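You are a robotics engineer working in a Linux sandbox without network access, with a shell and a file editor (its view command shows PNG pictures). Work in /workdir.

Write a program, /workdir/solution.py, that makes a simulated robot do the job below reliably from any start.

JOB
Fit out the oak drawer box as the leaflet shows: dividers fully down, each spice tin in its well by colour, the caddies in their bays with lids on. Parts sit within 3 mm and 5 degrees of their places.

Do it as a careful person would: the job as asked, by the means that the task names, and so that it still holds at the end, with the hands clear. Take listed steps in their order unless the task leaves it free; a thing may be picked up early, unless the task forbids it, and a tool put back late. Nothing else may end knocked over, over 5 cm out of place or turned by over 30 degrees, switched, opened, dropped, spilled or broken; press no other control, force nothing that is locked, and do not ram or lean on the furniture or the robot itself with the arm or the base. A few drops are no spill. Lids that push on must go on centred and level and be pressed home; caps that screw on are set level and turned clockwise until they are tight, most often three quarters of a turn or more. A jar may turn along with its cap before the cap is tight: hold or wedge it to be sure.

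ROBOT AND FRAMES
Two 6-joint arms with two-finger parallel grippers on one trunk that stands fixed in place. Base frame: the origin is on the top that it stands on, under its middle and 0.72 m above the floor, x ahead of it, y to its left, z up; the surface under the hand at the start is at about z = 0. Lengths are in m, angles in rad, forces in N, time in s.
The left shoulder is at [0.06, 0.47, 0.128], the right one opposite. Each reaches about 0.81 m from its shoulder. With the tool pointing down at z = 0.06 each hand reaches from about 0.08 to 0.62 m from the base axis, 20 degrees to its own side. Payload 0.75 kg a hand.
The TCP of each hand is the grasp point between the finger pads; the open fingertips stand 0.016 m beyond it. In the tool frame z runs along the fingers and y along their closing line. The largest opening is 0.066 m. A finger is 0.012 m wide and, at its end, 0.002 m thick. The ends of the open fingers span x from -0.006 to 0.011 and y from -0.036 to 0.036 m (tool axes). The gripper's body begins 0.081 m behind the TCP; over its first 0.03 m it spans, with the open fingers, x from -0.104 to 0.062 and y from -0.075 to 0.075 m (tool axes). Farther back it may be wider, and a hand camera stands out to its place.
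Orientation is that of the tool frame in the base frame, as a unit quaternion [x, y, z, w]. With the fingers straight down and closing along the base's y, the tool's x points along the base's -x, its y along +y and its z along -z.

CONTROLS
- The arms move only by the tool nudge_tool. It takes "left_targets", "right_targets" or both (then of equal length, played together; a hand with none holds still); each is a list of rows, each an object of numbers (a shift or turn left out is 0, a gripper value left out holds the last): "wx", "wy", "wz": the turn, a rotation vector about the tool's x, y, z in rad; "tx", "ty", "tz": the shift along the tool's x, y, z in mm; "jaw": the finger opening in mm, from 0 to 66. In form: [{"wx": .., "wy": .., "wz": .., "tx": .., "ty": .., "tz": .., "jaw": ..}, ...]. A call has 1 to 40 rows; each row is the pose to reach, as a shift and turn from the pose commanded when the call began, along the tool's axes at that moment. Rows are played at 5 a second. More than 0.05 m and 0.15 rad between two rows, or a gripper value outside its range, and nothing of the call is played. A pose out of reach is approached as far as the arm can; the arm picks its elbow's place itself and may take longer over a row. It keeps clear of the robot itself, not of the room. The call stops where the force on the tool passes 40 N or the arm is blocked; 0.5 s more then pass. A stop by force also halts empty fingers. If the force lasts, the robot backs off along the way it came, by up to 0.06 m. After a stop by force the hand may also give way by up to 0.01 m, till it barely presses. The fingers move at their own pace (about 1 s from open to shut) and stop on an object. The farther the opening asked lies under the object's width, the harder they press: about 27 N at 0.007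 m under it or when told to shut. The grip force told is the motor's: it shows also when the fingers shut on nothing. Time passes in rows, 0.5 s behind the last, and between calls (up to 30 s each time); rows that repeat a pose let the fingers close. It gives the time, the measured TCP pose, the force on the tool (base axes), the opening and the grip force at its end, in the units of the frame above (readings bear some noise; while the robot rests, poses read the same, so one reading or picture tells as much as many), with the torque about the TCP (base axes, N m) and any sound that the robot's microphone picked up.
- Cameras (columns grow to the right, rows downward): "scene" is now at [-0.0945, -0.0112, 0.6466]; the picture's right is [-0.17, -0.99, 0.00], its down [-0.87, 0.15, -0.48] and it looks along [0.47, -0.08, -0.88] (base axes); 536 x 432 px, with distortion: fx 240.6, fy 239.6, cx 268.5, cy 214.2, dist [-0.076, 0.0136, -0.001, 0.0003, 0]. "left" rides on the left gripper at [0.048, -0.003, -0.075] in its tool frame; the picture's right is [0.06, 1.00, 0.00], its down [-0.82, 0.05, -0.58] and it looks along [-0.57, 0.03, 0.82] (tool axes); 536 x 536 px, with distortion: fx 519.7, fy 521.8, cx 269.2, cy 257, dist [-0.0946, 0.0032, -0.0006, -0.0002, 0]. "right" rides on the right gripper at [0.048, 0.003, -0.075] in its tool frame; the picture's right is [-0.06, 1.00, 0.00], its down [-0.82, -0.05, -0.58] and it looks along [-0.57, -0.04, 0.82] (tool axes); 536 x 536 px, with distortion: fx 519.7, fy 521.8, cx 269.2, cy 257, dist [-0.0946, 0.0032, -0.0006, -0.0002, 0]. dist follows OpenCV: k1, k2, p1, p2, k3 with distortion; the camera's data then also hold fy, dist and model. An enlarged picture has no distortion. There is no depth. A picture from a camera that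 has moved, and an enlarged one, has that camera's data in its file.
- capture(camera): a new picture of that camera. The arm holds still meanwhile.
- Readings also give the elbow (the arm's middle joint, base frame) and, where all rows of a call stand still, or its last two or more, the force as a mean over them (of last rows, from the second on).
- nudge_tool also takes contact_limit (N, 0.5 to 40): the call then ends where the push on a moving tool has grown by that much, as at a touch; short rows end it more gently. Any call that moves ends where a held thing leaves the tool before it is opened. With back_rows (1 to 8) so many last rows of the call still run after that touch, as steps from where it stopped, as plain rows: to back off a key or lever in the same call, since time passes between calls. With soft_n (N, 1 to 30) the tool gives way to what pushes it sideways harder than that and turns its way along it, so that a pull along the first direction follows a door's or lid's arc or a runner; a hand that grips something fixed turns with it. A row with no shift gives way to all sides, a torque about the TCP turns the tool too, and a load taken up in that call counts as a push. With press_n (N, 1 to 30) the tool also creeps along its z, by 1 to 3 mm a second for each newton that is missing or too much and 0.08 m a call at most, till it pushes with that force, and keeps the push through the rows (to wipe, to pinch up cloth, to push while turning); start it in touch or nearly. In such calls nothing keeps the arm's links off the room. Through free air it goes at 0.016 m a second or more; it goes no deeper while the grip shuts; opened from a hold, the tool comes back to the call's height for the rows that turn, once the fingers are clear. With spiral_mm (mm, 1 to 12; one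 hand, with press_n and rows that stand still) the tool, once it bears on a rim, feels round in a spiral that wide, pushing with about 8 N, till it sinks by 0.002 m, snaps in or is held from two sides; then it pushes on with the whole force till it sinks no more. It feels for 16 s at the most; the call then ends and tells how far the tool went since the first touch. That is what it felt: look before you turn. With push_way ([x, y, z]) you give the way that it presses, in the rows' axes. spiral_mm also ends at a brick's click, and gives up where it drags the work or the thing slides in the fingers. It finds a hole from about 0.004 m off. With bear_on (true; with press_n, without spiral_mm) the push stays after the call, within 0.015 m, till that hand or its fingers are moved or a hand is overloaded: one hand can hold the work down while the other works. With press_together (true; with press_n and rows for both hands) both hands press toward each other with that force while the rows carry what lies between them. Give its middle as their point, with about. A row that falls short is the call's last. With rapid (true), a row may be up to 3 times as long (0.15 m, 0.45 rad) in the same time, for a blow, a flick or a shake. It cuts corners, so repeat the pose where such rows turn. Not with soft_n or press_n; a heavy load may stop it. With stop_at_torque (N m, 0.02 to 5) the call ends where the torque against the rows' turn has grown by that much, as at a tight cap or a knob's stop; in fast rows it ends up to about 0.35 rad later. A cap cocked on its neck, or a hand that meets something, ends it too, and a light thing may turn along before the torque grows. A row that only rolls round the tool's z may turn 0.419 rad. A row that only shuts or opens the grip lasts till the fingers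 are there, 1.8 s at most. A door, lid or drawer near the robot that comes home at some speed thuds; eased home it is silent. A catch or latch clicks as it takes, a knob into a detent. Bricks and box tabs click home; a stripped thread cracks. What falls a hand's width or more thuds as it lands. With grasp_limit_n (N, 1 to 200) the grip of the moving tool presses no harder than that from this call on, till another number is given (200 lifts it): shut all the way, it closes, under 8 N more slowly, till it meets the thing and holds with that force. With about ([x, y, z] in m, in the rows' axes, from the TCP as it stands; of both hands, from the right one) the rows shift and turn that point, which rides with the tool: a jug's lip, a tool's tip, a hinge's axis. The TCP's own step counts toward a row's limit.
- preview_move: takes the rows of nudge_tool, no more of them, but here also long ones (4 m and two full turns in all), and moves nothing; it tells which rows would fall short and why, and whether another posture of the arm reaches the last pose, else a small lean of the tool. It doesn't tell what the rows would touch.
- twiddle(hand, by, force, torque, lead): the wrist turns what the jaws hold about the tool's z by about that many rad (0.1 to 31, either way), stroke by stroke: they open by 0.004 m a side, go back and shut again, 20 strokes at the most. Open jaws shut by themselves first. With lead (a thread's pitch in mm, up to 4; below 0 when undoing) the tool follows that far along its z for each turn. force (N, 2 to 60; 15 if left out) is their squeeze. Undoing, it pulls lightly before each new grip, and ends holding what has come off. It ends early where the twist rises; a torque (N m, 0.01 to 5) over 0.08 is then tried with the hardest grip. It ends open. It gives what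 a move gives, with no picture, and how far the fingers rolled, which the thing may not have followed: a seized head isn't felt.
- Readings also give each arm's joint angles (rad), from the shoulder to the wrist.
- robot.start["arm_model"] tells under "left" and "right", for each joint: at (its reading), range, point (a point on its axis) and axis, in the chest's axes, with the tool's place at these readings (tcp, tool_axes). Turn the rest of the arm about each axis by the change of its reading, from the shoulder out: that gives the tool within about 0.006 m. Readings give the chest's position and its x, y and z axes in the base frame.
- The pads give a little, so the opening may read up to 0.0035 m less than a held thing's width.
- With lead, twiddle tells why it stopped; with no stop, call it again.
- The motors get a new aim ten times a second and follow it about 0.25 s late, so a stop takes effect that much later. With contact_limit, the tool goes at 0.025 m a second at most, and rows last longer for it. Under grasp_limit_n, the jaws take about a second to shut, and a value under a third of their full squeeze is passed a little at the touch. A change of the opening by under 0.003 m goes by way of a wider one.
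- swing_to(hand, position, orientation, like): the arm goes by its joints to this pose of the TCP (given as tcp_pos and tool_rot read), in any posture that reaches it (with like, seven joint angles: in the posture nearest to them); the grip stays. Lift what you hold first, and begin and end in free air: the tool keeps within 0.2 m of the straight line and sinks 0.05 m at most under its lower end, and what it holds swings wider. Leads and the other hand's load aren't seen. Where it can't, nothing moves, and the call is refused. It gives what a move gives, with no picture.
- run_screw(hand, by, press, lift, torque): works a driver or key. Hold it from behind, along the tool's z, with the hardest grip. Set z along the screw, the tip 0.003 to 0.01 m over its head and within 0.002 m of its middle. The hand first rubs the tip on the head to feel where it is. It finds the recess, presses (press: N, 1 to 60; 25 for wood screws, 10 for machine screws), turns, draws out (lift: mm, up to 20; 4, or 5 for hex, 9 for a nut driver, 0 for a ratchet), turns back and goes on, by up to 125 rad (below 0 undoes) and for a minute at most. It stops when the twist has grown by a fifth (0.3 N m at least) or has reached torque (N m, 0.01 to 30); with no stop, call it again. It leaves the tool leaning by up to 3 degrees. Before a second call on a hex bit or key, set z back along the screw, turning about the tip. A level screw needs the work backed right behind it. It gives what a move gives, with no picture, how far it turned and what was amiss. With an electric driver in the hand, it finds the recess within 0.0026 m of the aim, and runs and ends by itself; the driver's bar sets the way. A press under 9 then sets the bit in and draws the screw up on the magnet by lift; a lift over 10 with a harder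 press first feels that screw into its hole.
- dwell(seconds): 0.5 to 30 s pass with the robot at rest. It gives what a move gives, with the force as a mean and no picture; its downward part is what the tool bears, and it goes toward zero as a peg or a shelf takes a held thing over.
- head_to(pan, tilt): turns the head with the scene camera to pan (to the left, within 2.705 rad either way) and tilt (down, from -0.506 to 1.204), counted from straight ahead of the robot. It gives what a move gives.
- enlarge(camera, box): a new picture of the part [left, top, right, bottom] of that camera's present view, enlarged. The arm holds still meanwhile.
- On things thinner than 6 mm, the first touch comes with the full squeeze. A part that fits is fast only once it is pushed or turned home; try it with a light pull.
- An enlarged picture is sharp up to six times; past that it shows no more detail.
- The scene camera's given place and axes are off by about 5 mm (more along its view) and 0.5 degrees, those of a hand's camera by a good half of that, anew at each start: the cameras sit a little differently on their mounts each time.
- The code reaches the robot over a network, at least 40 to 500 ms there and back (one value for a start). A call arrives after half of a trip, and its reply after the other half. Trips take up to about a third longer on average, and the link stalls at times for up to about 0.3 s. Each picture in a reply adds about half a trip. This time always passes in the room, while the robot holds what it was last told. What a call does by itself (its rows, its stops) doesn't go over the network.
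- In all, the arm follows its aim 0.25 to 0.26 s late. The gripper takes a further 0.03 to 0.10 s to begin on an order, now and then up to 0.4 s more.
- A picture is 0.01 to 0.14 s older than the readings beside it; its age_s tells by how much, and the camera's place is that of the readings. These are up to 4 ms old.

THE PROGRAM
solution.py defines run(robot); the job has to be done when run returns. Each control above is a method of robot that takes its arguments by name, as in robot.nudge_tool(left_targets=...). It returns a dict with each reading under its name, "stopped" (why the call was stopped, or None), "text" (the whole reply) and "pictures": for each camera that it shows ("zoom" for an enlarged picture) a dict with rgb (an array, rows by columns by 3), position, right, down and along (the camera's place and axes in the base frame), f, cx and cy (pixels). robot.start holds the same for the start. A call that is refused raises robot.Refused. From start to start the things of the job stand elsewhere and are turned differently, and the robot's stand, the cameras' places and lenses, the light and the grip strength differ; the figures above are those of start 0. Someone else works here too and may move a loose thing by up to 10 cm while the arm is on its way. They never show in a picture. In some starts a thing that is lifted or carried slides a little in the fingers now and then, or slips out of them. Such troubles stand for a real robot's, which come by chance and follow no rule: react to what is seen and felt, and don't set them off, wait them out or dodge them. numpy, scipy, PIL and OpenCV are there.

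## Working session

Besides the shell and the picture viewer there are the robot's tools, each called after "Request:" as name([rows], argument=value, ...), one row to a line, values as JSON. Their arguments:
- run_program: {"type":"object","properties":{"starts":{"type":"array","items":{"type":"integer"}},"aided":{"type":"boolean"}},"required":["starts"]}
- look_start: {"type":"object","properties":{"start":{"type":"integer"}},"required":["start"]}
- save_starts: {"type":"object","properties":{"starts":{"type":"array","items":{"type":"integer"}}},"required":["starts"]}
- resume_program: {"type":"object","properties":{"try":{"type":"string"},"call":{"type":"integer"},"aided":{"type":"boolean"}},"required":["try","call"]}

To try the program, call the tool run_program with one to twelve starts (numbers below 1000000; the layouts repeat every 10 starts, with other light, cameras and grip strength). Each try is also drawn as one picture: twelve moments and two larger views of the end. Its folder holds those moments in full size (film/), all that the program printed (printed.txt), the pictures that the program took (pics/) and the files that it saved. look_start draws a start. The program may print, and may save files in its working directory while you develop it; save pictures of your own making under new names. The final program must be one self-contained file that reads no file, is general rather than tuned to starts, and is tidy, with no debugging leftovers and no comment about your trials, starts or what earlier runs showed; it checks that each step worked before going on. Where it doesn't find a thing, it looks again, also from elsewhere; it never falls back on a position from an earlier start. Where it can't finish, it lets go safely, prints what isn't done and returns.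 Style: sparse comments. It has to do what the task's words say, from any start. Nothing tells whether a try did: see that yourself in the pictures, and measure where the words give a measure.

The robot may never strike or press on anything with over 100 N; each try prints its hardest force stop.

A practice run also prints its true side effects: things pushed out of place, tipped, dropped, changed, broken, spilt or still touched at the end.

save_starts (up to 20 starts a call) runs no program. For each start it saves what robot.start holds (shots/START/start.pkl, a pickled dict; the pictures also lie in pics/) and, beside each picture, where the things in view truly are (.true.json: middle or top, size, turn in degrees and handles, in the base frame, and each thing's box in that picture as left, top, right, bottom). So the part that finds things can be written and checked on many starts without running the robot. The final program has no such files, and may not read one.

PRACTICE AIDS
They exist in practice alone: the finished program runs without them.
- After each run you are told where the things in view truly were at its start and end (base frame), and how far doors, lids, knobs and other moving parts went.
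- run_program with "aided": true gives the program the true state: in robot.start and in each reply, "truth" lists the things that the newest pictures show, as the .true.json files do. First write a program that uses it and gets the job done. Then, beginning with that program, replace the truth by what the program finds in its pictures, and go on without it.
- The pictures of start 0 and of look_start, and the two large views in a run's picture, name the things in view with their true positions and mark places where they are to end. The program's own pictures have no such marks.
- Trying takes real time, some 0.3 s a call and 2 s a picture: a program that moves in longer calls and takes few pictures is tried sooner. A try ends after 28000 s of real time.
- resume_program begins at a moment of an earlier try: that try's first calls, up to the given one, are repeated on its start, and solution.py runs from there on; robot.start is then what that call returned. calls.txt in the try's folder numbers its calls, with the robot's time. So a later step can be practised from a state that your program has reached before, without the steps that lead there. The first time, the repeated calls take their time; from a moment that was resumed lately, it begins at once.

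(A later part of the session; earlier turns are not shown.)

```bash
cd /workdir && diff tmp/solution_v12.py solution.py; python -m pyflakes solution.py 2>&1 | head
```

```text
605c605,606
< CLOSE_UP = {**SHAPES, "tin": Shape().ring(20, 47.3)}  # the seam of a tin's cap tells its top
---
> # The seam of a tin's cap and the plug under a lid tell which way up they are.
> CLOSE_UP = {**SHAPES, "tin": Shape().ring(20, 47.3), "lid": lid_shape().frame((-22, 22), (-38, 38), 0)}
1043c1044,1046
< ROLLS = {"tin": (0, 90), "caddy": (0, 45, 90, 270), "lid": (0,), "rack": (0,)}
---
> # How a part can come to lie: turned by so many degrees about its long axis, or about its short one.
> ROLLS = {"tin": (0, 90), "caddy": (0, 45, 90, 270), "lid": (0, 145, -145), "rack": (0,)}
> PITCHES = {"caddy": (90, -90), "lid": (158, -158)}
1071,1072c1074,1079
<     P = corners(shape, R)
<     return shift(*-P.mean(0)[:2], -P[:, 2].min()) @ R
---
>     return shift(*-corners(shape, R).mean(0)[:2], -edge_points(shape, R)[:, 2].min(initial=0)) @ R
> 
> 
> def attitudes(kind):
>     rolls, pitches = ROLLS.get(kind, range(0, 180, 30)), PITCHES.get(kind, ())
>     return [resting(SHAPES[kind], R) for R in [ry(a * DEG) for a in rolls] + [rx(a * DEG) for a in pitches]]
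1081c1088,1089
<     if (P - corners(shape, flat))[:, 2].mean() < (5 if angle < 0.12 else 1) * MM and angle < 0.45:
---
>     on_knob = shape is SHAPES["lid"] and T[2, 2] < 0
>     if (P - corners(shape, flat))[:, 2].mean() < (5 if angle < 0.12 else 1) * MM and angle < 0.45 and not on_knob:
1273c1281
<         """Less than 1 where a closer look has failed, far from where the thing was lost, or if a lid shows no knob."""
---
>         """Less than 1 where a closer look has failed, far from where the thing was lost, or if a lid lies oddly."""
1277c1285,1287
<         return 0.7 ** far * 0.7 ** (thing.kind == "lid" and T[2, 2] < -0.5) * 0.9 ** doubts
---
>         odd = (thing.kind == "lid" and T[2, 2] < -0.5
>                and all((np.abs(T - rest)[2] > (0.12, 0.12, 0.12, 5 * MM)).any() for rest in attitudes("lid")))
>         return 0.7 ** far * 0.75 ** odd * 0.9 ** doubts
1421c1431
<         rolls = ROLLS.get(thing.kind, range(0, 180, 30))
---
>         step = 3 if thing in self.dividers + [self.rack] else 9
1423,1424c1433
<         for R in [ry(a * DEG) for a in rolls] + [rx(90 * DEG), rx(-90 * DEG)] * (thing.kind == "caddy"):
<             rest, step = resting(shape, R), 3 if thing in self.dividers + [self.rack] else 9
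---
>         for rest in attitudes(thing.kind):
1500a1510
>         T, views = thing.local, self.views(corners(thing.shape, thing.local, 0.02))
1502c1512,1515
<             thing.local = thing.local @ rz(math.atan2(thing.local[2, 1], thing.local[2, 0]))
---
>             thing.local = T @ rz(math.atan2(T[2, 1], T[2, 0]))
>         if thing.kind == "lid":
>             here = shift(*apply(T, (0, 0, 8 * MM))[:2]) @ rz(math.atan2(-T[0, 1], T[1, 1]))
>             self.best_pose(thing, views, [T] + [here @ rest for rest in attitudes("lid")], tumbled, 3)
1505c1518
<         self.tell_way_up(thing, self.views(corners(thing.shape, thing.local, 0.02)))
---
>         self.tell_way_up(thing, views)
1512a1526
> FREE_AHEAD = 0.47  # farther out, a low hand might meet the leaflet
1567a1582
>         self.withdrawal = 0.0  # how far the opened fingers draw back before they rise
1615a1631,1644
> def edge_grasps():
>     """Grips for a lid that lies on its knob: on the raised end from both sides, or on any raised edge."""
>     out = [Grasp((0, 0, 0), a, 0, 56, 0, 7).turned(shift(0, 25 * MM, 8 * MM) @ rx(-slant * DEG))
>            for a in ACROSS for slant in (90, 105, 115, 126)]
>     for side, half in ((0, 44), (90, 28)):
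>         edge = rz(side * DEG) @ shift(0, (half - 8) * MM, 5.2 * MM)
>         for a, skew in ((a, skew) for a in ALONG for skew in (0, 14)):
>             g = Grasp((0, 0, 0), a, 0, 10.4, skew / 20, 7)
>             g.give = inv(g.T) @ rx(skew * DEG) @ g.T
>             g.loose, g.withdrawal = g.wide, 0.03
>             out.append(g.turned(edge @ rx(-(90 + skew) * DEG)))
>     return [g.turned(S) for g in out for S in alike("lid")]
> 
> 
1618a1648,1649
>     if kind == "lid":
>         return edge_grasps()
1766a1798,1799
>                 ahead = (apply(H, BODY_POINTS) @ (1, 0, -0.5)).max() - max(FREE_AHEAD, T[0, 3])
>                 cost += (max(0.0, ahead) / 0.015) ** 2
1835a1869,1880
>     def tippings(self):
>         """Strokes that rock a lid on its knob toward another edge, where it can be gripped; the best first."""
>         T, knob, found = self.thing.at(), shift(z=25 * MM), []
>         if self.thing.kind == "lid" and T[2, 2] < -0.7:
>             flat = pose((T @ knob)[:3, 3]) @ rz(yaw_of(T @ DOWN)) @ DOWN
>             for x, y, angle in ((18, 0, 35), (-18, 0, 35), (0, 33, 22), (0, -33, 22)):
>                 B = flat @ pose(R=rot(np.array([y, -x, 0]) / abs(x + y) * angle * DEG)) @ inv(knob)
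>                 start, end = [apply(S, (x * MM, y * MM, 0)) for S in (T, B)]
>                 cost = min(self.picking(arm, g, B) + g.cost for arm, g in self.holds)
>                 found += [(cost, Stroke(start, end - start, MM))] * bool(cost < 8 and apart(T, B)[1] > 0.3)
>         return [stroke for _, stroke in sorted(found, key=lambda x: x[0])]
> 
1952a1998,2012
>     def by_toppling(self, picks):
>         """Plans that lean a lid on the edge opposite the grip, so that it falls with the knob up."""
>         holds = [h for h in sorted(picks, key=picks.get) if picks[h] < 15 and h[1].T[2, 2] > -0.4][:8]
>         spots = [T for cost, T in self.free_spots() if cost == 0] if holds else []
>         found = []
>         for arm, g in holds:
>             held = g.turned(g.T @ g.give @ inv(g.T))
>             way = np.rint(held.T[:3, 2] * (1, 1, 0))
>             for slope in (45, 55, 65, 74):
>                 R = pose(way * (0.028, 0.044, 0), rot(np.cross((0, 0, 1), way) * slope * DEG))
>                 for T in (spot @ R @ pose(-R[:3, 3] - (0, 0, 6 * MM)) for spot in spots):
>                     cost = picks[arm, g] + g.cost + (slope / 65) ** 8 + 5 * apart(T, self.world.box.at())[0]
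>                     found.append(Plan(cost + self.picking(arm, held, T), (arm, g), None, (arm, g), None, T))
>         return found
> 
1977c2037
<                 plans += self.by_stop(picks, places)
---
>                 plans += self.by_stop(picks, places) + (self.by_toppling(picks) if thing.kind == "lid" else [])
2227c2287
<         thing.grasp.T = grasp.T @ grasp.give
---
>         thing.grasp.T, thing.grasp.give = grasp.T @ grasp.give, np.eye(4)
2378a2439,2440
>         if thing.grasp.withdrawal:
>             arm.follow(line(arm.at(), arm.at() @ shift(z=-thing.grasp.withdrawal), 0.006))
2420,2421c2482,2484
<         """Slides a fallen part out of a tight place."""
<         thing.put(pose(self.stroke(thing, Planner(self.world, thing).drags())) @ thing.at(), thing.parent)
---
>         """Tips or slides a fallen part that cannot be gripped as it lies."""
>         planner = Planner(self.world, thing)
>         thing.put(pose(self.stroke(thing, planner.tippings() + planner.drags())) @ thing.at(), thing.parent)
python3.13: No module named pyflakes
```

Request:
run_program(starts=[750,751,752,753,754,755,756,757,758,759])

```text
start 750: the program ran to its end; ended at 1294 s after 628 calls; force stops 0; side effects: none; picture: runs/050_start750/film.png
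truly, at the start (base frame, m): oak drawer box middle [0.354, -0.122, 0.039], turned -89.0 degrees; dark grooved divider middle [0.355, 0.095, 0.026], turned -90.0 degrees; twin slot divider middle [0.355, 0.135, 0.026], turned 0.0 degrees; cross divider middle [0.355, 0.215, 0.026], turned -90.0 degrees; cross divider middle [0.355, 0.175, 0.026], turned -90.0 degrees; dark spice rack middle [0.357, -0.325, 0.011], turned -93.0 degrees; red paprika tin middle [0.45, -0.404, 0.03], turned 2.0 degrees; yellow turmeric tin middle [0.333, -0.599, 0.03], turned -66.0 degrees; green oregano tin middle [0.297, -0.406, 0.03], turned -74.0 degrees; white salt tin middle [0.342, -0.494, 0.03], turned -102.0 degrees; black pepper tin middle [0.17, -0.37, 0.03], turned 48.0 degrees; oak caddy middle [0.242, 0.369, 0.027], turned -13.0 degrees; caddy lid middle [0.444, -0.494, 0.013], turned -30.0 degrees; oak caddy middle [0.565, 0.235, 0.027], turned 29.0 degrees; caddy lid middle [0.464, -0.672, 0.013], turned -179.0 degrees; oak caddy middle [0.537, 0.418, 0.027], turned 115.0 degrees
truly, at the end (base frame, m): oak drawer box middle [0.354, -0.122, 0.039], turned -89.0 degrees; dark grooved divider middle [0.329, -0.188, 0.03], turned -89.0 degrees; twin slot divider middle [0.351, -0.088, 0.03], turned -89.0 degrees; cross divider middle [0.329, -0.121, 0.03], turned -89.0 degrees; cross divider middle [0.327, -0.055, 0.03], turned -89.0 degrees; dark spice rack middle [0.331, -0.222, 0.021], turned -89.0 degrees; red paprika tin middle [0.239, -0.223, 0.04], turned 17.0 degrees; yellow turmeric tin middle [0.285, -0.222, 0.04], turned -80.0 degrees; green oregano tin middle [0.331, -0.222, 0.04], turned -134.0 degrees; white salt tin middle [0.377, -0.22, 0.04], turned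 35.0 degrees; black pepper tin middle [0.422, -0.22, 0.04], turned 34.0 degrees; oak caddy middle [0.401, -0.155, 0.037], turned -89.0 degrees; caddy lid middle [0.401, -0.086, 0.071], turned -89.0 degrees; oak caddy middle [0.4, -0.02, 0.037], turned 91.0 degrees; caddy lid middle [0.402, -0.155, 0.071], turned 91.0 degrees; oak caddy middle [0.402, -0.086, 0.037], turned -89.0 degrees
white tin: stopped in row 10 (right hand): the held thing left the tool
The drawer box is fitted out.

start 751: the program ran to its end; ended at 1199 s after 595 calls; force stops 0; side effects: none; picture: runs/050_start751/film.png
truly, at the start (base frame, m): oak drawer box middle [0.271, -0.12, 0.039], turned -96.0 degrees; dark grooved divider middle [0.355, 0.095, 0.026], turned -90.0 degrees; twin slot divider middle [0.355, 0.135, 0.026], turned 0.0 degrees; cross divider middle [0.355, 0.215, 0.026], turned -90.0 degrees; cross divider middle [0.355, 0.175, 0.026], turned -90.0 degrees; dark spice rack middle [0.306, -0.348, 0.011], turned -89.0 degrees; red paprika tin middle [0.486, -0.405, 0.03], turned -108.0 degrees; yellow turmeric tin middle [0.238, -0.501, 0.03], turned 2.0 degrees; green oregano tin middle [0.412, -0.439, 0.03], turned -97.0 degrees; white salt tin middle [0.334, -0.496, 0.03], turned -2.0 degrees; black pepper tin middle [0.273, -0.439, 0.03], turned -89.0 degrees; caddy lid middle [0.441, -0.511, 0.013], turned -92.0 degrees; oak caddy middle [0.445, 0.344, 0.027], turned 125.0 degrees; caddy lid middle [0.381, -0.613, 0.013], turned -108.0 degrees; oak caddy middle [0.258, 0.414, 0.027], turned 14.0 degrees; caddy lid middle [0.262, -0.606, 0.013], turned -26.0 degrees
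truly, at the end (base frame, m): oak drawer box middle [0.271, -0.119, 0.039], turned -96.0 degrees; dark grooved divider middle [0.239, -0.182, 0.03], turned -96.0 degrees; twin slot divider middle [0.273, -0.086, 0.03], turned -96.0 degrees; cross divider middle [0.246, -0.116, 0.03], turned -96.0 degrees; cross divider middle [0.253, -0.051, 0.03], turned -96.0 degrees; dark spice rack middle [0.236, -0.215, 0.021], turned -96.0 degrees; red paprika tin middle [0.146, -0.205, 0.04], turned -84.0 degrees; yellow turmeric tin middle [0.19, -0.209, 0.04], turned 146.0 degrees; green oregano tin middle [0.235, -0.215, 0.04], turned 32.0 degrees; white salt tin middle [0.281, -0.221, 0.04], turned 127.0 degrees; black pepper tin middle [0.327, -0.225, 0.04], turned -65.0 degrees; oak caddy middle [0.33, -0.024, 0.037], turned -96.0 degrees; caddy lid middle [0.33, -0.024, 0.071], turned -96.0 degrees; oak caddy middle [0.316, -0.156, 0.037], turned 84.0 degrees; caddy lid middle [0.322, -0.091, 0.071], turned -96.0 degrees; oak caddy middle [0.322, -0.091, 0.037], turned 84.0 degrees
The drawer box is fitted out.

start 752: the program ran to its end; ended at 987 s after 527 calls; force stops 0; side effects: none; picture: runs/050_start752/film.png
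truly, at the start (base frame, m): oak drawer box middle [0.306, -0.014, 0.039], turned -87.0 degrees; dark grooved divider middle [0.355, 0.195, 0.026], turned -90.0 degrees; twin slot divider middle [0.355, 0.235, 0.026], turned 0.0 degrees; cross divider middle [0.355, 0.315, 0.026], turned -90.0 degrees; cross divider middle [0.355, 0.275, 0.026], turned -90.0 degrees; dark spice rack middle [0.323, -0.23, 0.011], turned -86.0 degrees; red paprika tin middle [0.457, -0.334, 0.03], turned -89.0 degrees; yellow turmeric tin middle [0.201, -0.401, 0.03], turned -61.0 degrees; green oregano tin middle [0.323, -0.32, 0.03], turned 0.0 degrees; white salt tin middle [0.313, -0.425, 0.03], turned -40.0 degrees; black pepper tin middle [0.141, -0.246, 0.03], turned 84.0 degrees; oak caddy middle [0.361, 0.409, 0.027], turned -59.0 degrees; caddy lid middle [0.424, -0.44, 0.013], turned -94.0 degrees; oak caddy middle [0.573, 0.257, 0.027], turned 166.0 degrees; caddy lid middle [0.35, -0.563, 0.013], turned -54.0 degrees; oak caddy middle [0.467, 0.434, 0.027], turned -167.0 degrees
truly, at the end (base frame, m): oak drawer box middle [0.306, -0.014, 0.039], turned -87.0 degrees; dark grooved divider middle [0.284, -0.082, 0.03], turned -87.0 degrees; twin slot divider middle [0.302, 0.02, 0.03], turned -87.0 degrees; cross divider middle [0.281, -0.015, 0.03], turned -87.0 degrees; cross divider middle [0.276, 0.051, 0.03], turned -87.0 degrees; dark spice rack middle [0.287, -0.114, 0.021], turned -87.0 degrees; red paprika tin middle [0.195, -0.119, 0.04], turned -70.0 degrees; yellow turmeric tin middle [0.241, -0.117, 0.04], turned -58.0 degrees; green oregano tin middle [0.286, -0.114, 0.04], turned 108.0 degrees; white salt tin middle [0.332, -0.111, 0.04], turned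 84.0 degrees; black pepper tin middle [0.378, -0.11, 0.04], turned 163.0 degrees; oak caddy middle [0.356, -0.044, 0.037], turned -87.0 degrees; caddy lid middle [0.356, -0.044, 0.071], turned -87.0 degrees; oak caddy middle [0.348, 0.089, 0.037], turned 93.0 degrees; caddy lid middle [0.353, 0.023, 0.071], turned -87.0 degrees; oak caddy middle [0.352, 0.023, 0.037], turned -87.0 degrees
The drawer box is fitted out.

start 753: the program ran to its end; ended at 1435 s after 618 calls; force stops 0; side effects: none; picture: runs/050_start753/film.png
truly, at the start (base frame, m): oak drawer box middle [0.342, -0.033, 0.039], turned -92.0 degrees; dark grooved divider middle [0.355, 0.195, 0.026], turned -90.0 degrees; twin slot divider middle [0.355, 0.235, 0.026], turned 0.0 degrees; cross divider middle [0.355, 0.315, 0.026], turned -90.0 degrees; cross divider middle [0.355, 0.275, 0.026], turned -90.0 degrees; dark spice rack middle [0.342, -0.234, 0.011], turned -90.0 degrees; red paprika tin middle [0.477, -0.386, 0.03], turned -110.0 degrees; yellow turmeric tin middle [0.228, -0.407, 0.03], turned 117.0 degrees; green oregano tin middle [0.407, -0.343, 0.03], turned 69.0 degrees; white salt tin middle [0.385, -0.441, 0.03], turned 127.0 degrees; black pepper tin middle [0.309, -0.345, 0.03], turned -121.0 degrees; oak caddy middle [0.349, 0.39, 0.027], turned 136.0 degrees; caddy lid middle [0.466, -0.478, 0.013], turned 168.0 degrees; oak caddy middle [0.235, 0.512, 0.027], turned 178.0 degrees; caddy lid middle [0.484, -0.584, 0.013], turned 87.0 degrees; oak caddy middle [0.393, 0.529, 0.027], turned -166.0 degrees
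truly, at the end (base frame, m): oak drawer box middle [0.342, -0.033, 0.039], turned -92.0 degrees; dark grooved divider middle [0.315, -0.098, 0.03], turned -92.0 degrees; twin slot divider middle [0.341, 0.001, 0.03], turned -92.0 degrees; cross divider middle [0.317, -0.032, 0.03], turned -92.0 degrees; cross divider middle [0.319, 0.034, 0.03], turned -92.0 degrees; dark spice rack middle [0.314, -0.13, 0.021], turned -92.0 degrees; red paprika tin middle [0.222, -0.127, 0.04], turned -96.0 degrees; yellow turmeric tin middle [0.267, -0.129, 0.04], turned -125.0 degrees; green oregano tin middle [0.313, -0.131, 0.04], turned -172.0 degrees; white salt tin middle [0.359, -0.132, 0.04], turned -100.0 degrees; black pepper tin middle [0.405, -0.134, 0.04], turned 163.0 degrees; oak caddy middle [0.39, 0.0, 0.037], turned 88.0 degrees; caddy lid middle [0.387, -0.069, 0.071], turned -92.0 degrees; oak caddy middle [0.388, -0.069, 0.037], turned -92.0 degrees; caddy lid middle [0.39, 0.0, 0.071], turned -92.0 degrees; oak caddy middle [0.393, 0.066, 0.037], turned 88.0 degrees
caddy 2: it is not where it was
The drawer box is fitted out.

start 754: the program ran to its end; ended at 1350 s after 823 calls; force stops 0; side effects: none; picture: runs/050_start754/film.png
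truly, at the start (base frame, m): oak drawer box middle [0.314, -0.133, 0.039], turned -1.0 degrees; dark grooved divider middle [0.355, 0.095, 0.026], turned -90.0 degrees; twin slot divider middle [0.355, 0.135, 0.026], turned 0.0 degrees; cross divider middle [0.355, 0.215, 0.026], turned -90.0 degrees; cross divider middle [0.355, 0.175, 0.026], turned -90.0 degrees; dark spice rack middle [0.355, -0.335, 0.011], turned -90.0 degrees; red paprika tin middle [0.394, -0.416, 0.03], turned -173.0 degrees; yellow turmeric tin middle [0.117, -0.355, 0.03], turned -90.0 degrees; green oregano tin middle [0.228, -0.444, 0.03], turned 81.0 degrees; white salt tin middle [0.302, -0.556, 0.03], turned 68.0 degrees; black pepper tin middle [0.187, -0.376, 0.03], turned -43.0 degrees; oak caddy middle [0.56, 0.291, 0.027], turned -136.0 degrees; caddy lid middle [0.448, -0.486, 0.013], turned -86.0 degrees; oak caddy middle [0.406, 0.321, 0.027], turned 55.0 degrees; caddy lid middle [0.438, -0.621, 0.013], turned -91.0 degrees; oak caddy middle [0.203, 0.381, 0.027], turned 146.0 degrees
truly, at the end (base frame, m): oak drawer box middle [0.314, -0.133, 0.039], turned -1.0 degrees; dark grooved divider middle [0.38, -0.16, 0.03], turned -1.0 degrees; twin slot divider middle [0.28, -0.134, 0.03], turned -1.0 degrees; cross divider middle [0.313, -0.159, 0.03], turned -1.0 degrees; cross divider middle [0.247, -0.157, 0.03], turned -1.0 degrees; dark spice rack middle [0.414, -0.161, 0.021], turned 179.0 degrees; red paprika tin middle [0.412, -0.253, 0.04], turned 110.0 degrees; yellow turmeric tin middle [0.413, -0.206, 0.04], turned -18.0 degrees; green oregano tin middle [0.414, -0.162, 0.04], turned 19.0 degrees; white salt tin middle [0.415, -0.115, 0.04], turned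 126.0 degrees; black pepper tin middle [0.416, -0.069, 0.04], turned 121.0 degrees; oak caddy middle [0.282, -0.085, 0.037], turned 179.0 degrees; caddy lid middle [0.448, -0.486, 0.013], turned -86.0 degrees; oak caddy middle [0.216, -0.084, 0.037], turned -1.0 degrees; caddy lid middle [0.438, -0.621, 0.013], turned -91.0 degrees; oak caddy middle [0.349, -0.087, 0.037], turned 179.0 degrees
twin divider: something near it has moved
cross divider 2: stopped in row 11 (left hand): the held thing left the tool
yellow tin: the grip missed
Not done: lid 1, lid 2, lid 3

start 755: the program ran to its end; ended at 1142 s after 612 calls; force stops 0; side effects: none; picture: runs/050_start755/film.png
truly, at the start (base frame, m): oak drawer box middle [0.302, -0.105, 0.039], turned -170.0 degrees; dark grooved divider middle [0.355, 0.095, 0.026], turned -90.0 degrees; twin slot divider middle [0.355, 0.135, 0.026], turned 0.0 degrees; cross divider middle [0.355, 0.215, 0.026], turned -90.0 degrees; cross divider middle [0.355, 0.175, 0.026], turned -90.0 degrees; dark spice rack middle [0.35, -0.344, 0.011], turned -93.0 degrees; red paprika tin middle [0.468, -0.417, 0.03], turned -93.0 degrees; yellow turmeric tin middle [0.266, -0.548, 0.03], turned 158.0 degrees; green oregano tin middle [0.374, -0.424, 0.03], turned -86.0 degrees; white salt tin middle [0.301, -0.459, 0.03], turned 88.0 degrees; black pepper tin middle [0.102, -0.349, 0.03], turned 144.0 degrees; oak caddy middle [0.53, 0.43, 0.027], turned 40.0 degrees; caddy lid middle [0.424, -0.513, 0.013], turned -82.0 degrees; oak caddy middle [0.491, 0.308, 0.027], turned -68.0 degrees; caddy lid middle [0.458, -0.629, 0.013], turned 165.0 degrees; oak caddy middle [0.219, 0.342, 0.027], turned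 70.0 degrees
truly, at the end (base frame, m): oak drawer box middle [0.302, -0.105, 0.039], turned -170.0 degrees; dark grooved divider middle [0.232, -0.091, 0.03], turned -170.0 degrees; twin slot divider middle [0.336, -0.097, 0.03], turned -170.0 degrees; cross divider middle [0.363, -0.068, 0.03], turned -170.0 degrees; cross divider middle [0.298, -0.08, 0.03], turned -170.0 degrees; dark spice rack middle [0.2, -0.096, 0.021], turned -170.0 degrees; red paprika tin middle [0.184, -0.006, 0.04], turned -8.0 degrees; yellow turmeric tin middle [0.191, -0.052, 0.04], turned -132.0 degrees; green oregano tin middle [0.2, -0.096, 0.04], turned -46.0 degrees; white salt tin middle [0.208, -0.142, 0.04], turned 143.0 degrees; black pepper tin middle [0.216, -0.187, 0.04], turned 124.0 degrees; oak caddy middle [0.279, -0.157, 0.037], turned -170.0 degrees; caddy lid middle [0.409, -0.135, 0.071], turned 10.0 degrees; oak caddy middle [0.409, -0.134, 0.037], turned 10.0 degrees; caddy lid middle [0.344, -0.144, 0.071], turned -170.0 degrees; oak caddy middle [0.345, -0.145, 0.037], turned -170.0 degrees
The drawer box is fitted out.

start 756: the program ran to its end; ended at 1128 s after 609 calls; force stops 0; side effects: none; picture: runs/050_start756/film.png
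truly, at the start (base frame, m): oak drawer box middle [0.265, -0.12, 0.039], turned -90.0 degrees; dark grooved divider middle [0.255, 0.095, 0.026], turned -90.0 degrees; twin slot divider middle [0.255, 0.135, 0.026], turned 0.0 degrees; cross divider middle [0.255, 0.215, 0.026], turned -90.0 degrees; cross divider middle [0.255, 0.175, 0.026], turned -90.0 degrees; dark spice rack middle [0.18, -0.324, 0.011], turned -94.0 degrees; red paprika tin middle [0.368, -0.344, 0.03], turned -88.0 degrees; yellow turmeric tin middle [0.191, -0.516, 0.03], turned 123.0 degrees; green oregano tin middle [0.21, -0.42, 0.03], turned 9.0 degrees; white salt tin middle [0.273, -0.557, 0.03], turned 149.0 degrees; black pepper tin middle [0.018, -0.315, 0.03], turned 109.0 degrees; oak caddy middle [0.059, 0.246, 0.027], turned -118.0 degrees; caddy lid middle [0.305, -0.436, 0.013], turned -59.0 degrees; oak caddy middle [0.44, 0.315, 0.027], turned -66.0 degrees; caddy lid middle [0.37, -0.608, 0.013], turned -158.0 degrees; oak caddy middle [0.27, 0.29, 0.027], turned 119.0 degrees
truly, at the end (base frame, m): oak drawer box middle [0.265, -0.12, 0.039], turned -90.0 degrees; dark grooved divider middle [0.24, -0.187, 0.03], turned -90.0 degrees; twin slot divider middle [0.264, -0.086, 0.03], turned -90.0 degrees; cross divider middle [0.241, -0.12, 0.03], turned -90.0 degrees; cross divider middle [0.24, -0.053, 0.03], turned -90.0 degrees; dark spice rack middle [0.241, -0.22, 0.021], turned -90.0 degrees; red paprika tin middle [0.149, -0.219, 0.04], turned -88.0 degrees; yellow turmeric tin middle [0.195, -0.219, 0.04], turned -87.0 degrees; green oregano tin middle [0.241, -0.219, 0.04], turned 115.0 degrees; white salt tin middle [0.287, -0.219, 0.04], turned 120.0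 degrees; black pepper tin middle [0.332, -0.219, 0.04], turned 35.0 degrees; oak caddy middle [0.314, -0.153, 0.037], turned -90.0 degrees; caddy lid middle [0.313, -0.02, 0.071], turned -90.0 degrees; oak caddy middle [0.313, -0.02, 0.037], turned -90.0 degrees; caddy lid middle [0.315, -0.088, 0.071], turned -90.0 degrees; oak caddy middle [0.314, -0.088, 0.037], turned -90.0 degrees
lid 2: the grip missed
The drawer box is fitted out.

start 757: the program ran to its end; ended at 1088 s after 580 calls; force stops 0; side effects: none; picture: runs/050_start757/film.png
truly, at the start (base frame, m): oak drawer box middle [0.337, -0.098, 0.039], turned -92.0 degrees; dark grooved divider middle [0.355, 0.095, 0.026], turned -90.0 degrees; twin slot divider middle [0.355, 0.135, 0.026], turned 0.0 degrees; cross divider middle [0.355, 0.215, 0.026], turned -90.0 degrees; cross divider middle [0.355, 0.175, 0.026], turned -90.0 degrees; dark spice rack middle [0.299, -0.311, 0.012], turned -88.0 degrees; red paprika tin middle [0.46, -0.352, 0.03], turned -119.0 degrees; yellow turmeric tin middle [0.217, -0.517, 0.03], turned -23.0 degrees; green oregano tin middle [0.386, -0.387, 0.03], turned -72.0 degrees; white salt tin middle [0.358, -0.478, 0.03], turned -145.0 degrees; black pepper tin middle [0.289, -0.492, 0.03], turned 109.0 degrees; oak caddy middle [0.288, 0.284, 0.027], turned -103.0 degrees; caddy lid middle [0.467, -0.48, 0.013], turned -74.0 degrees; oak caddy middle [0.541, 0.353, 0.027], turned 19.0 degrees; caddy lid middle [0.316, -0.63, 0.013], turned -168.0 degrees; oak caddy middle [0.309, 0.445, 0.027], turned 31.0 degrees
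truly, at the end (base frame, m): oak drawer box middle [0.337, -0.098, 0.039], turned -92.0 degrees; dark grooved divider middle [0.309, -0.163, 0.03], turned -92.0 degrees; twin slot divider middle [0.337, -0.065, 0.03], turned -92.0 degrees; cross divider middle [0.312, -0.098, 0.03], turned -92.0 degrees; cross divider middle [0.315, -0.031, 0.03], turned -92.0 degrees; dark spice rack middle [0.309, -0.196, 0.021], turned -92.0 degrees; red paprika tin middle [0.217, -0.193, 0.04], turned -103.0 degrees; yellow turmeric tin middle [0.263, -0.194, 0.04], turned 124.0 degrees; green oregano tin middle [0.308, -0.196, 0.04], turned 48.0 degrees; white salt tin middle [0.355, -0.198, 0.04], turned -13.0 degrees; black pepper tin middle [0.4, -0.2, 0.04], turned 121.0 degrees; oak caddy middle [0.39, 0.0, 0.037], turned 88.0 degrees; caddy lid middle [0.385, -0.134, 0.071], turned -93.0 degrees; oak caddy middle [0.387, -0.068, 0.037], turned -92.0 degrees; caddy lid middle [0.388, -0.067, 0.071], turned -92.0 degrees; oak caddy middle [0.384, -0.134, 0.037], turned 87.0 degrees
cross divider 1: stopped in row 9 (left hand): the held thing left the tool
The drawer box is fitted out.

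start 758: the program ran to its end; ended at 1339 s after 625 calls; force stops 0; side effects: none; picture: runs/050_start758/film.png
truly, at the start (base frame, m): oak drawer box middle [0.35, -0.123, 0.039], turned 174.0 degrees; dark grooved divider middle [0.355, 0.095, 0.026], turned -90.0 degrees; twin slot divider middle [0.355, 0.135, 0.026], turned 0.0 degrees; cross divider middle [0.355, 0.215, 0.026], turned -90.0 degrees; cross divider middle [0.355, 0.175, 0.026], turned -90.0 degrees; dark spice rack middle [0.347, -0.35, 0.011], turned -88.0 degrees; red paprika tin middle [0.443, -0.422, 0.03], turned -104.0 degrees; yellow turmeric tin middle [0.162, -0.36, 0.03], turned -43.0 degrees; green oregano tin middle [0.368, -0.456, 0.03], turned -85.0 degrees; white salt tin middle [0.327, -0.565, 0.03], turned 139.0 degrees; black pepper tin middle [0.249, -0.481, 0.03], turned 9.0 degrees; oak caddy middle [0.085, 0.297, 0.027], turned 6.0 degrees; caddy lid middle [0.424, -0.549, 0.013], turned 158.0 degrees; oak caddy middle [0.597, 0.25, 0.027], turned 44.0 degrees; caddy lid middle [0.452, -0.672, 0.013], turned 155.0 degrees; oak caddy middle [0.455, 0.315, 0.027], turned 5.0 degrees
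truly, at the end (base frame, m): oak drawer box middle [0.35, -0.123, 0.039], turned 174.0 degrees; dark grooved divider middle [0.285, -0.091, 0.03], turned 174.0 degrees; twin slot divider middle [0.384, -0.124, 0.03], turned 174.0 degrees; cross divider middle [0.419, -0.105, 0.03], turned 174.0 degrees; cross divider middle [0.352, -0.098, 0.03], turned 174.0 degrees; dark spice rack middle [0.253, -0.087, 0.021], turned 174.0 degrees; red paprika tin middle [0.263, 0.005, 0.04], turned 13.0 degrees; yellow turmeric tin middle [0.257, -0.041, 0.04], turned -50.0 degrees; green oregano tin middle [0.253, -0.087, 0.04], turned -46.0 degrees; white salt tin middle [0.248, -0.132, 0.04], turned -153.0 degrees; black pepper tin middle [0.244, -0.178, 0.04], turned 62.0 degrees; oak caddy middle [0.445, -0.179, 0.037], turned -6.0 degrees; caddy lid middle [0.444, -0.18, 0.071], turned 174.0 degrees; oak caddy middle [0.312, -0.166, 0.037], turned -5.0 degrees; caddy lid middle [0.379, -0.173, 0.071], turned 174.0 degrees; oak caddy middle [0.379, -0.172, 0.037], turned -6.0 degrees
The drawer box is fitted out.

start 759: the program ran to its end; ended at 1265 s after 610 calls; force stops 0; side effects: none; picture: runs/050_start759/film.png
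truly, at the start (base frame, m): oak drawer box middle [0.282, -0.008, 0.039], turned -77.0 degrees; dark grooved divider middle [0.355, 0.195, 0.026], turned -90.0 degrees; twin slot divider middle [0.355, 0.235, 0.026], turned 0.0 degrees; cross divider middle [0.355, 0.315, 0.026], turned -90.0 degrees; cross divider middle [0.355, 0.275, 0.026], turned -90.0 degrees; dark spice rack middle [0.231, -0.243, 0.011], turned -87.0 degrees; red paprika tin middle [0.427, -0.317, 0.03], turned 14.0 degrees; yellow turmeric tin middle [0.221, -0.328, 0.03], turned 180.0 degrees; green oregano tin middle [0.359, -0.364, 0.03], turned -95.0 degrees; white salt tin middle [0.259, -0.402, 0.03], turned -87.0 degrees; black pepper tin middle [0.281, -0.329, 0.03], turned -92.0 degrees; oak caddy middle [0.479, 0.551, 0.027], turned 1.0 degrees; caddy lid middle [0.466, -0.419, 0.013], turned -89.0 degrees; oak caddy middle [0.559, -0.024, 0.027], turned -46.0 degrees; caddy lid middle [0.343, -0.547, 0.013], turned -137.0 degrees; oak caddy middle [0.251, 0.524, 0.027], turned 177.0 degrees
truly, at the end (base frame, m): oak drawer box middle [0.282, -0.008, 0.039], turned -77.0 degrees; dark grooved divider middle [0.273, -0.078, 0.03], turned -77.0 degrees; twin slot divider middle [0.272, 0.024, 0.03], turned -77.0 degrees; cross divider middle [0.242, 0.05, 0.03], turned -77.0 degrees; cross divider middle [0.258, -0.014, 0.03], turned -76.0 degrees; dark spice rack middle [0.281, -0.11, 0.021], turned -77.0 degrees; red paprika tin middle [0.192, -0.131, 0.04], turned 29.0 degrees; yellow turmeric tin middle [0.236, -0.121, 0.04], turned -31.0 degrees; green oregano tin middle [0.281, -0.111, 0.04], turned -141.0 degrees; white salt tin middle [0.325, -0.1, 0.04], turned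 47.0 degrees; black pepper tin middle [0.369, -0.089, 0.04], turned 117.0 degrees; oak caddy middle [0.304, 0.1, 0.037], turned 104.0 degrees; caddy lid middle [0.335, -0.028, 0.071], turned -76.0 degrees; oak caddy middle [0.319, 0.034, 0.037], turned 104.0 degrees; caddy lid middle [0.304, 0.1, 0.071], turned 104.0 degrees; oak caddy middle [0.336, -0.028, 0.037], turned 104.0 degrees
The drawer box is fitted out.
```

```bash
cd /workdir && cat runs/050_start754/printed.txt; tail -40 runs/050_start754/calls.txt | cut -c1-220; ls runs/050_start754 runs/050_start754/pics | tail -30
```

```text
twin divider: something near it has moved
cross divider 2: stopped in row 11 (left hand): the held thing left the tool
yellow tin: the grip missed
Not done: lid 1, lid 2, lid 3
784 1322.5 s enlarge
785 1322.6 s enlarge
786 1322.8 s enlarge
787 1322.9 s enlarge
788 1323.0 s enlarge
789 1323.2 s enlarge
790 1326.3 s nudge_tool
791 1327.0 s swing_to
792 1327.1 s capture
793 1327.5 s enlarge
794 1327.6 s enlarge
795 1327.8 s enlarge
796 1329.2 s enlarge
797 1329.3 s enlarge
798 1329.5 s enlarge
799 1329.6 s enlarge
800 1329.8 s enlarge
801 1329.9 s enlarge
802 1330.0 s enlarge
803 1330.2 s enlarge
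804 1330.3 s enlarge
805 1330.5 s enlarge
806 1333.5 s nudge_tool
807 1334.3 s swing_to
808 1334.4 s capture
809 1334.8 s enlarge
810 1334.9 s enlarge
811 1335.0 s enlarge
812 1336.3 s enlarge
813 1336.4 s enlarge
814 1336.6 s enlarge
815 1336.7 s enlarge
816 1336.9 s enlarge
817 1337.0 s enlarge
818 1337.3 s enlarge
819 1337.4 s enlarge
820 1337.5 s enlarge
821 1337.7 s enlarge
822 1344.2 s nudge_tool
823 1350.3 s nudge_tool
846_zoom.json
846_zoom.png
849_right.json
849_right.png
850_zoom.json
850_zoom.png
851_zoom.json
851_zoom.png
852_zoom.json
852_zoom.png
853_zoom.json
853_zoom.png
854_zoom.json
854_zoom.png
855_zoom.json
855_zoom.png
856_zoom.json
856_zoom.png
857_zoom.json
857_zoom.png
858_zoom.json
858_zoom.png
859_zoom.json
859_zoom.png
860_zoom.json
860_zoom.png
861_zoom.json
861_zoom.png
862_zoom.json
862_zoom.png
```

View /workdir/runs/050_start754/film.png

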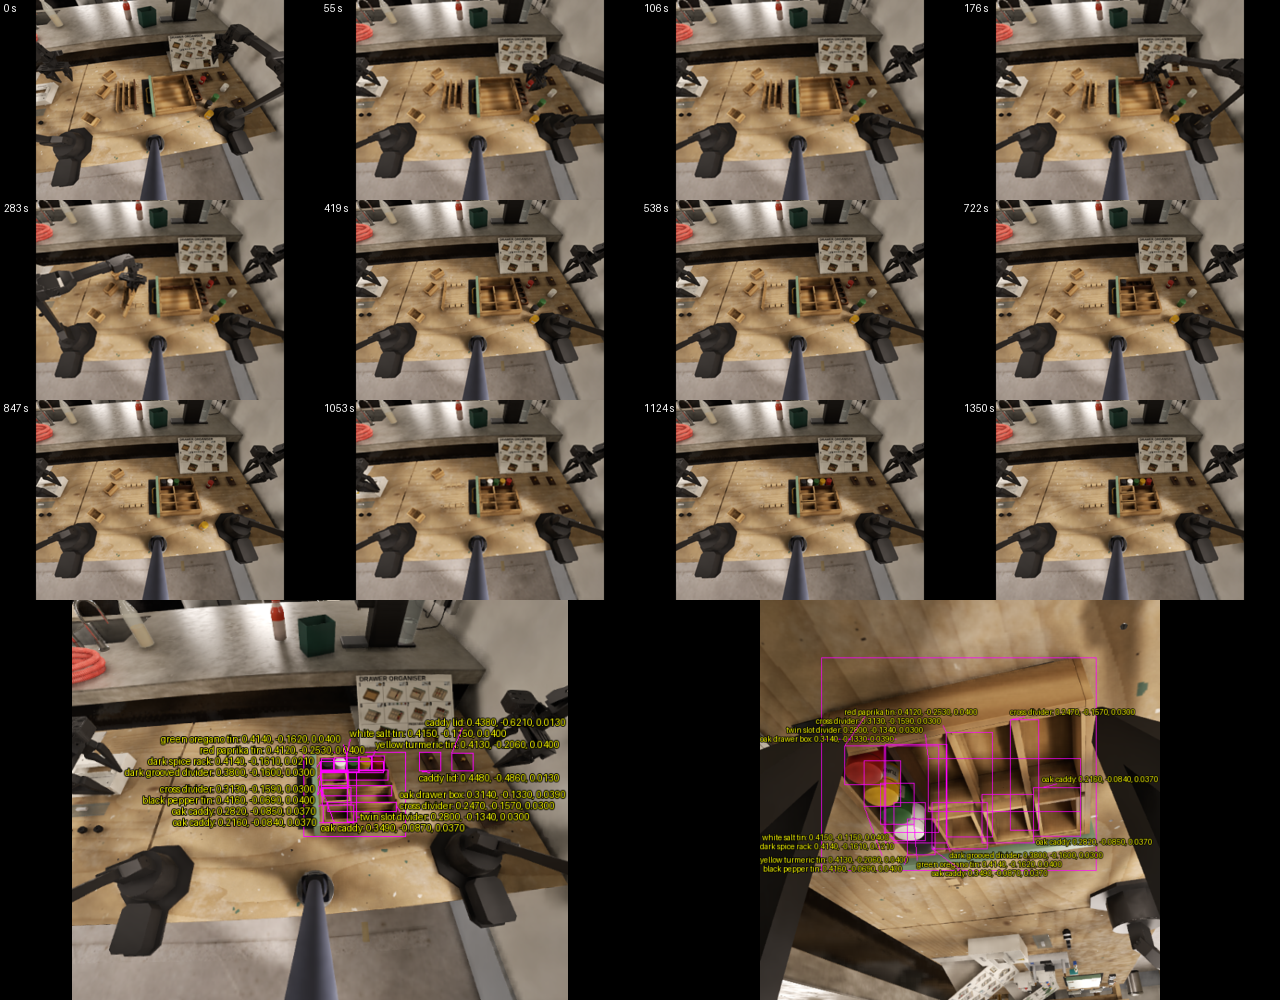

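```bash
cd /workdir && ls src && cat src/h_job.py | sed -n 1,700p | tail -260
```

```text
a_geom.py
b_vision.py
c_parts.py
d_find.py
e_arm.py
f_world.py
g_plan.py
h_job.py
        """Tries a gate until the part is past it. A divider is steered against the side on which it missed."""
        steer, feet = np.zeros(2), corners(thing.shape, np.eye(4))[:4]
        for attempt, peck in enumerate(PECKS):
            if self.pass_stage(arm, thing, stage, steer + peck, attempt > 0) or self.wedged(thing):
                return True
            if thing in self.world.dividers:
                miss = max((apply(inv(thing.place()) @ thing.at(), feet) - feet)[:, 0], key=abs) / MM
                steer = np.clip(steer - np.clip(0.6 * miss, -1.6, 1.6) * thing.seat[:2, 0], -2.4, 2.4)
        return False

    def go_home(self, arm, thing):
        home = raised(thing.ideal(), -2.5 * MM) @ inv(thing.local)
        aligned = raised(home, max(0.0, arm.at()[2, 3] - home[2, 3] - 2 * MM))
        arm.follow(line(arm.at(), aligned, 0.003) + line(aligned, home, 0.005))
        self.sink(arm, thing, home, 1.2)
        if thing.kind != "lid":
            self.measure(arm, thing, thing.place())
        return self.height(thing) < (1.8 if thing in self.world.dividers else 3)

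    def centre(self, arm, thing):
        """Eases a seated part into the middle of its play."""
        for _ in range(2):
            if math.dist(thing.at()[:2, 3], thing.ideal()[:2, 3]) > 1.2 * MM and self.height(thing) < 3:
                H = thing.ideal() @ inv(thing.local)
                arm.follow([raised(arm.at(), 2 * MM)] + [raised(H, z * MM) for z in (4, 4, 1.5, -0.5)])
                self.measure(arm, thing, thing.place())

    def lower_in(self, arm, thing):
        route = stages(thing)
        x, y, z, tilt = route[0].waypoints[0]
        self.travel(arm, self.waypoint(thing, x, y, 72 if thing.kind == "tin" else z + 12, tilt))
        self.sight(arm, thing, thing.place())
        if not Planner(self.world, thing).still_fits(arm):
            raise Trouble("it has shifted in the fingers")
        for stage in route:
            if not self.enter(arm, thing, stage):
                thing.failures += 1
                for way in thing.ways[:1]:
                    way[1] -= 8
                raise Trouble("it did not go in")
        for _ in range(3):
            if self.wedged(thing) or self.go_home(arm, thing):
                break
        if thing.kind in ("rack", "tin", "caddy"):
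            self.centre(arm, thing)

    def set_down(self, arm, thing, T):
        self.travel(arm, raised(T, 0.025) @ inv(thing.local))
        self.measure(arm, thing, T)
        H = raised(T, -2 * MM) @ inv(thing.local)
        arm.follow(line(arm.at(), raised(H, 0.022), 0.006) + line(raised(H, 0.022), H, 0.005))
        thing.stops += 1
        self.let_go(arm, thing, None)
        if np.abs(thing.local[2, :3]).max() < 0.98:
            raise Lost("it was put down askew")

    def let_go(self, arm, thing, parent):
        arm.follow([arm.at()], rest=0)
        thing.put(thing.at(), parent)
        thing.failures = 0
        arm.grip(thing.grasp.loose, 2)
        if thing.grasp.withdrawal:
            arm.follow(line(arm.at(), arm.at() @ shift(z=-thing.grasp.withdrawal), 0.006))
        self.park(arm)

    def hand_over(self, thing, giver, meeting, taker, grasp):
        wide = thing.grasp.wide
        self.travel(giver, meeting @ inv(thing.local))
        view = meeting @ grasp.T @ shift(z=-0.05)
        wait = homeward(taker, view, 0.12)
        self.travel(taker, wait, OPEN)
        try:
            taker.follow(line(wait, view))
            self.sight(giver, thing, meeting)
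            H = thing.at() @ grasp.T
            near = H @ shift(z=-0.035)
            taker.follow(line(taker.at(), near), grasp.wide)
            taker.follow(line(near, H, 0.008))
            self.close(taker, thing, grasp)
        finally:
            free = giver if thing.parent is taker else taker
            free.grip(wide, 3)
            A = free.at()
            B = A @ shift(z=-0.05)
            free.follow(line(A, B, 0.012) + line(B, homeward(free, B, 0.12)), rest=0)
            self.park(free)

    def stroke(self, thing, strokes):
        """Makes the first of the strokes that is possible, and gives its way."""
        arm, H, (_, way, depth) = Planner(self.world, thing).stroking(strokes)
        above, down = raised(H, 0.02), raised(H, -depth)
        self.travel(arm, above, 0.0)
        arm.settle(above, FINGERTIP, 1.5 * MM)
        arm.follow(line(above, down, 0.003) + line(down, pose(way) @ down, 0.003))
        self.park(arm)
        return way

    def press(self, thing):
        """Pushes down the higher end of a divider."""
        T = thing.at()
        end = apply(T, (0, 0.08 * np.clip(T[2, 1] / 0.01, -1, 1), 0.04))
        self.stroke(thing, [Stroke(end, np.zeros(3), (8 + 0.7 * min(self.height(thing), 12)) * MM)])

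    def drag(self, thing):
        """Tips or slides a fallen part that cannot be gripped as it lies."""
        planner = Planner(self.world, thing)
        thing.put(pose(self.stroke(thing, planner.tippings() + planner.drags())) @ thing.at(), thing.parent)

    def check(self, things):
        """Looks whether the parts sit at their places."""
        world = self.world
        views = world.views(np.concatenate([corners(t.shape, t.at(), 0.05) for t in things]))
        for thing in things:
            thing.done, felt, best, bar, least = False, thing.at(), None, 0.33, 0.0
            for T, move, rise in ((thing.place(), 1, 0), (felt, 1, 1), (felt, 4, 4)):
                if move == 1 or bar < 0.55:
                    thing.put(T, self.box)
                    spreads = {thing: level(0.8 * MM * move, 0.01 * move, 2 * MM * rise, 0.012 * rise),
                               self.box: level(0.5 * MM * move, 0.003 * move)}
                    fit = world.fit(views, {**spreads, **{arm: arm.spread() for arm in world.arms}}, 2 * move)
                    if fit and fit.quality(thing.name) > bar and fit.explained(thing.name) > least:
                        best, bar, least = fit, fit.quality(thing.name) + 0.04, 1.15 * fit.explained(thing.name)
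            if best:
                world.accept(best)
                distance, angle = apart(thing.at(), thing.place())
                thing.done = distance < 2.8 * MM and angle < 4 * DEG and self.height(thing) < 2.2
            if thing.done:
                top = corners(thing.shape, thing.at())[4:].mean(0) - corners(thing.shape, thing.place())[4:].mean(0)
                swivel = wrap(yaw_of(thing.at()) - yaw_of(thing.place()))
                thing.put(moved(thing.place(), np.r_[top[:2], 0, 0, 0, swivel]), self.box)

    def open_goals(self, thing):
        world = self.world
        if thing.kind == "tin":
            well = PLACES["tin"][world.tins.index(thing)]
            goals = [(world.rack, inv(world.rack.seat) @ well)] if world.rack.done else []
        elif thing.kind == "lid":
            goals = [(caddy, shift(z=48 * MM)) for caddy in world.caddies if caddy.done]
        else:
            goals = [(self.box, seat) for seat in PLACES[thing.kind]]
        taken = [t.at() for t in world.parts if t.done and t.kind == thing.kind]
        return [(host, seat) for host, seat in goals if all(apart(host.at() @ seat, T)[0] > 0.01 for T in taken)]

    def fit_part(self, thing):
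        """Takes a part one step on: into its place, or into a better grip."""
        try:
            plan = Planner(self.world, thing).plan(self.open_goals(thing))
        except Stuck:
            if thing.ways and thing.parent not in self.world.arms:
                self.drag(thing)
            raise
        arm, grasp = plan.first
        if thing.parent is not arm:
            self.pick(arm, thing, grasp)
        if plan.meeting is not None:
            self.hand_over(thing, arm, plan.meeting, *plan.last)
            arm = plan.last[0]
        if plan.stop is not None:
            self.set_down(arm, thing, plan.stop)
        if plan.goal is not None:
            thing.host, thing.seat = plan.goal
            self.lower_in(arm, thing)
            self.let_go(arm, thing, self.box)
            self.check([thing])
            for _ in range(3 if thing in self.world.dividers else 0):
                if not thing.done and self.height(thing) < (38 if thing.kind == "twin" else 48):
                    self.press(thing)
                    self.check([thing])

    def recover(self, thing, trouble):
        world = self.world
        if isinstance(trouble, Dropped):
            thing.put(thing.at())
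        for arm in world.arms:
            if not world.held(arm) and arm.jaw < arm.width - MM:
                arm.grip(min(OPEN, arm.width + 8 * MM), 3)
            self.park(arm)
        lost = isinstance(trouble, Lost) and thing.local is not None and thing.parent not in world.arms
        world.refresh(thing if lost else None)
        if thing.local is None:
            self.look_around()

    def complete(self, thing):
        trouble = Lost("it has not been seen") if thing.local is None else None
        patience = 7
        for _ in range(14):
            try:
                if trouble:
                    self.recover(thing, trouble)
                    trouble = None
                if thing.done or thing.local is None or not self.open_goals(thing):
                    return
                self.fit_part(thing)
            except Exception as new_trouble:
                trouble = new_trouble
                print(f"{thing.name}: {trouble}")
                thing.troubles += 1
                patience -= {Stuck: 1, Blocked: 2}.get(type(trouble), 0)
                if patience <= 0:
                    return

    def begin(self):
        world = self.world
        for x, y in ((0.2, 0.517), (0.3, 0.55), (0.24, 0.45)):
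            for arm in world.arms:
                arm.swing(shift(x, y * arm.outward, 0.26) @ DOWN)
            try:
                world.survey()
                break
            except Trouble as trouble:
                print(trouble)
        else:
            raise Trouble("the kit was not found")
        for arm in world.arms:
            if not any(self.calibrate(arm) for _ in range(2)):
                raise Trouble(f"the {arm.name} hand camera did not make out the box")
        self.look_around()

    def in_the_way(self, thing):
        """Whether the later parts cannot go in while this one is not in its place."""
        if thing in self.world.dividers or thing.parent is not None:
            return True
        return thing.last_seen is not None and apart(thing.last_seen[0], self.box.at())[0] < 0.24

    def fit_out(self):
        world = self.world
        for _ in range(3):
            for thing in world.parts:
                self.complete(thing)
                if not thing.done and self.in_the_way(thing):
                    return
            for group in (world.tins, world.lids):
                if any(t.done for t in group):
                    self.check([t for t in group if t.done])
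            if all(t.done for t in world.parts):
                return

    def finish(self):
        """Puts down whatever is still held and clears the hands."""
        for arm in self.world.arms * 3:
            thing = self.world.held(arm)
            try:
                if thing:
                    self.set_down(arm, thing, cheapest(Planner(self.world, thing).by_letting_go(arm, thing.grasp)).stop)
                elif self.box.local is not None:
                    self.park(arm)
            except Exception as trouble:
                print(f"{arm.name} arm: {trouble}")


def run(robot):
    job = Job(robot)
    try:
        job.begin()
        job.fit_out()
    except Exception as trouble:
        print(trouble)
    job.finish()
    left = [t.name for t in job.world.parts if not t.done]
    print("Not done: " + ", ".join(left) if left else "The drawer box is fitted out.")
```

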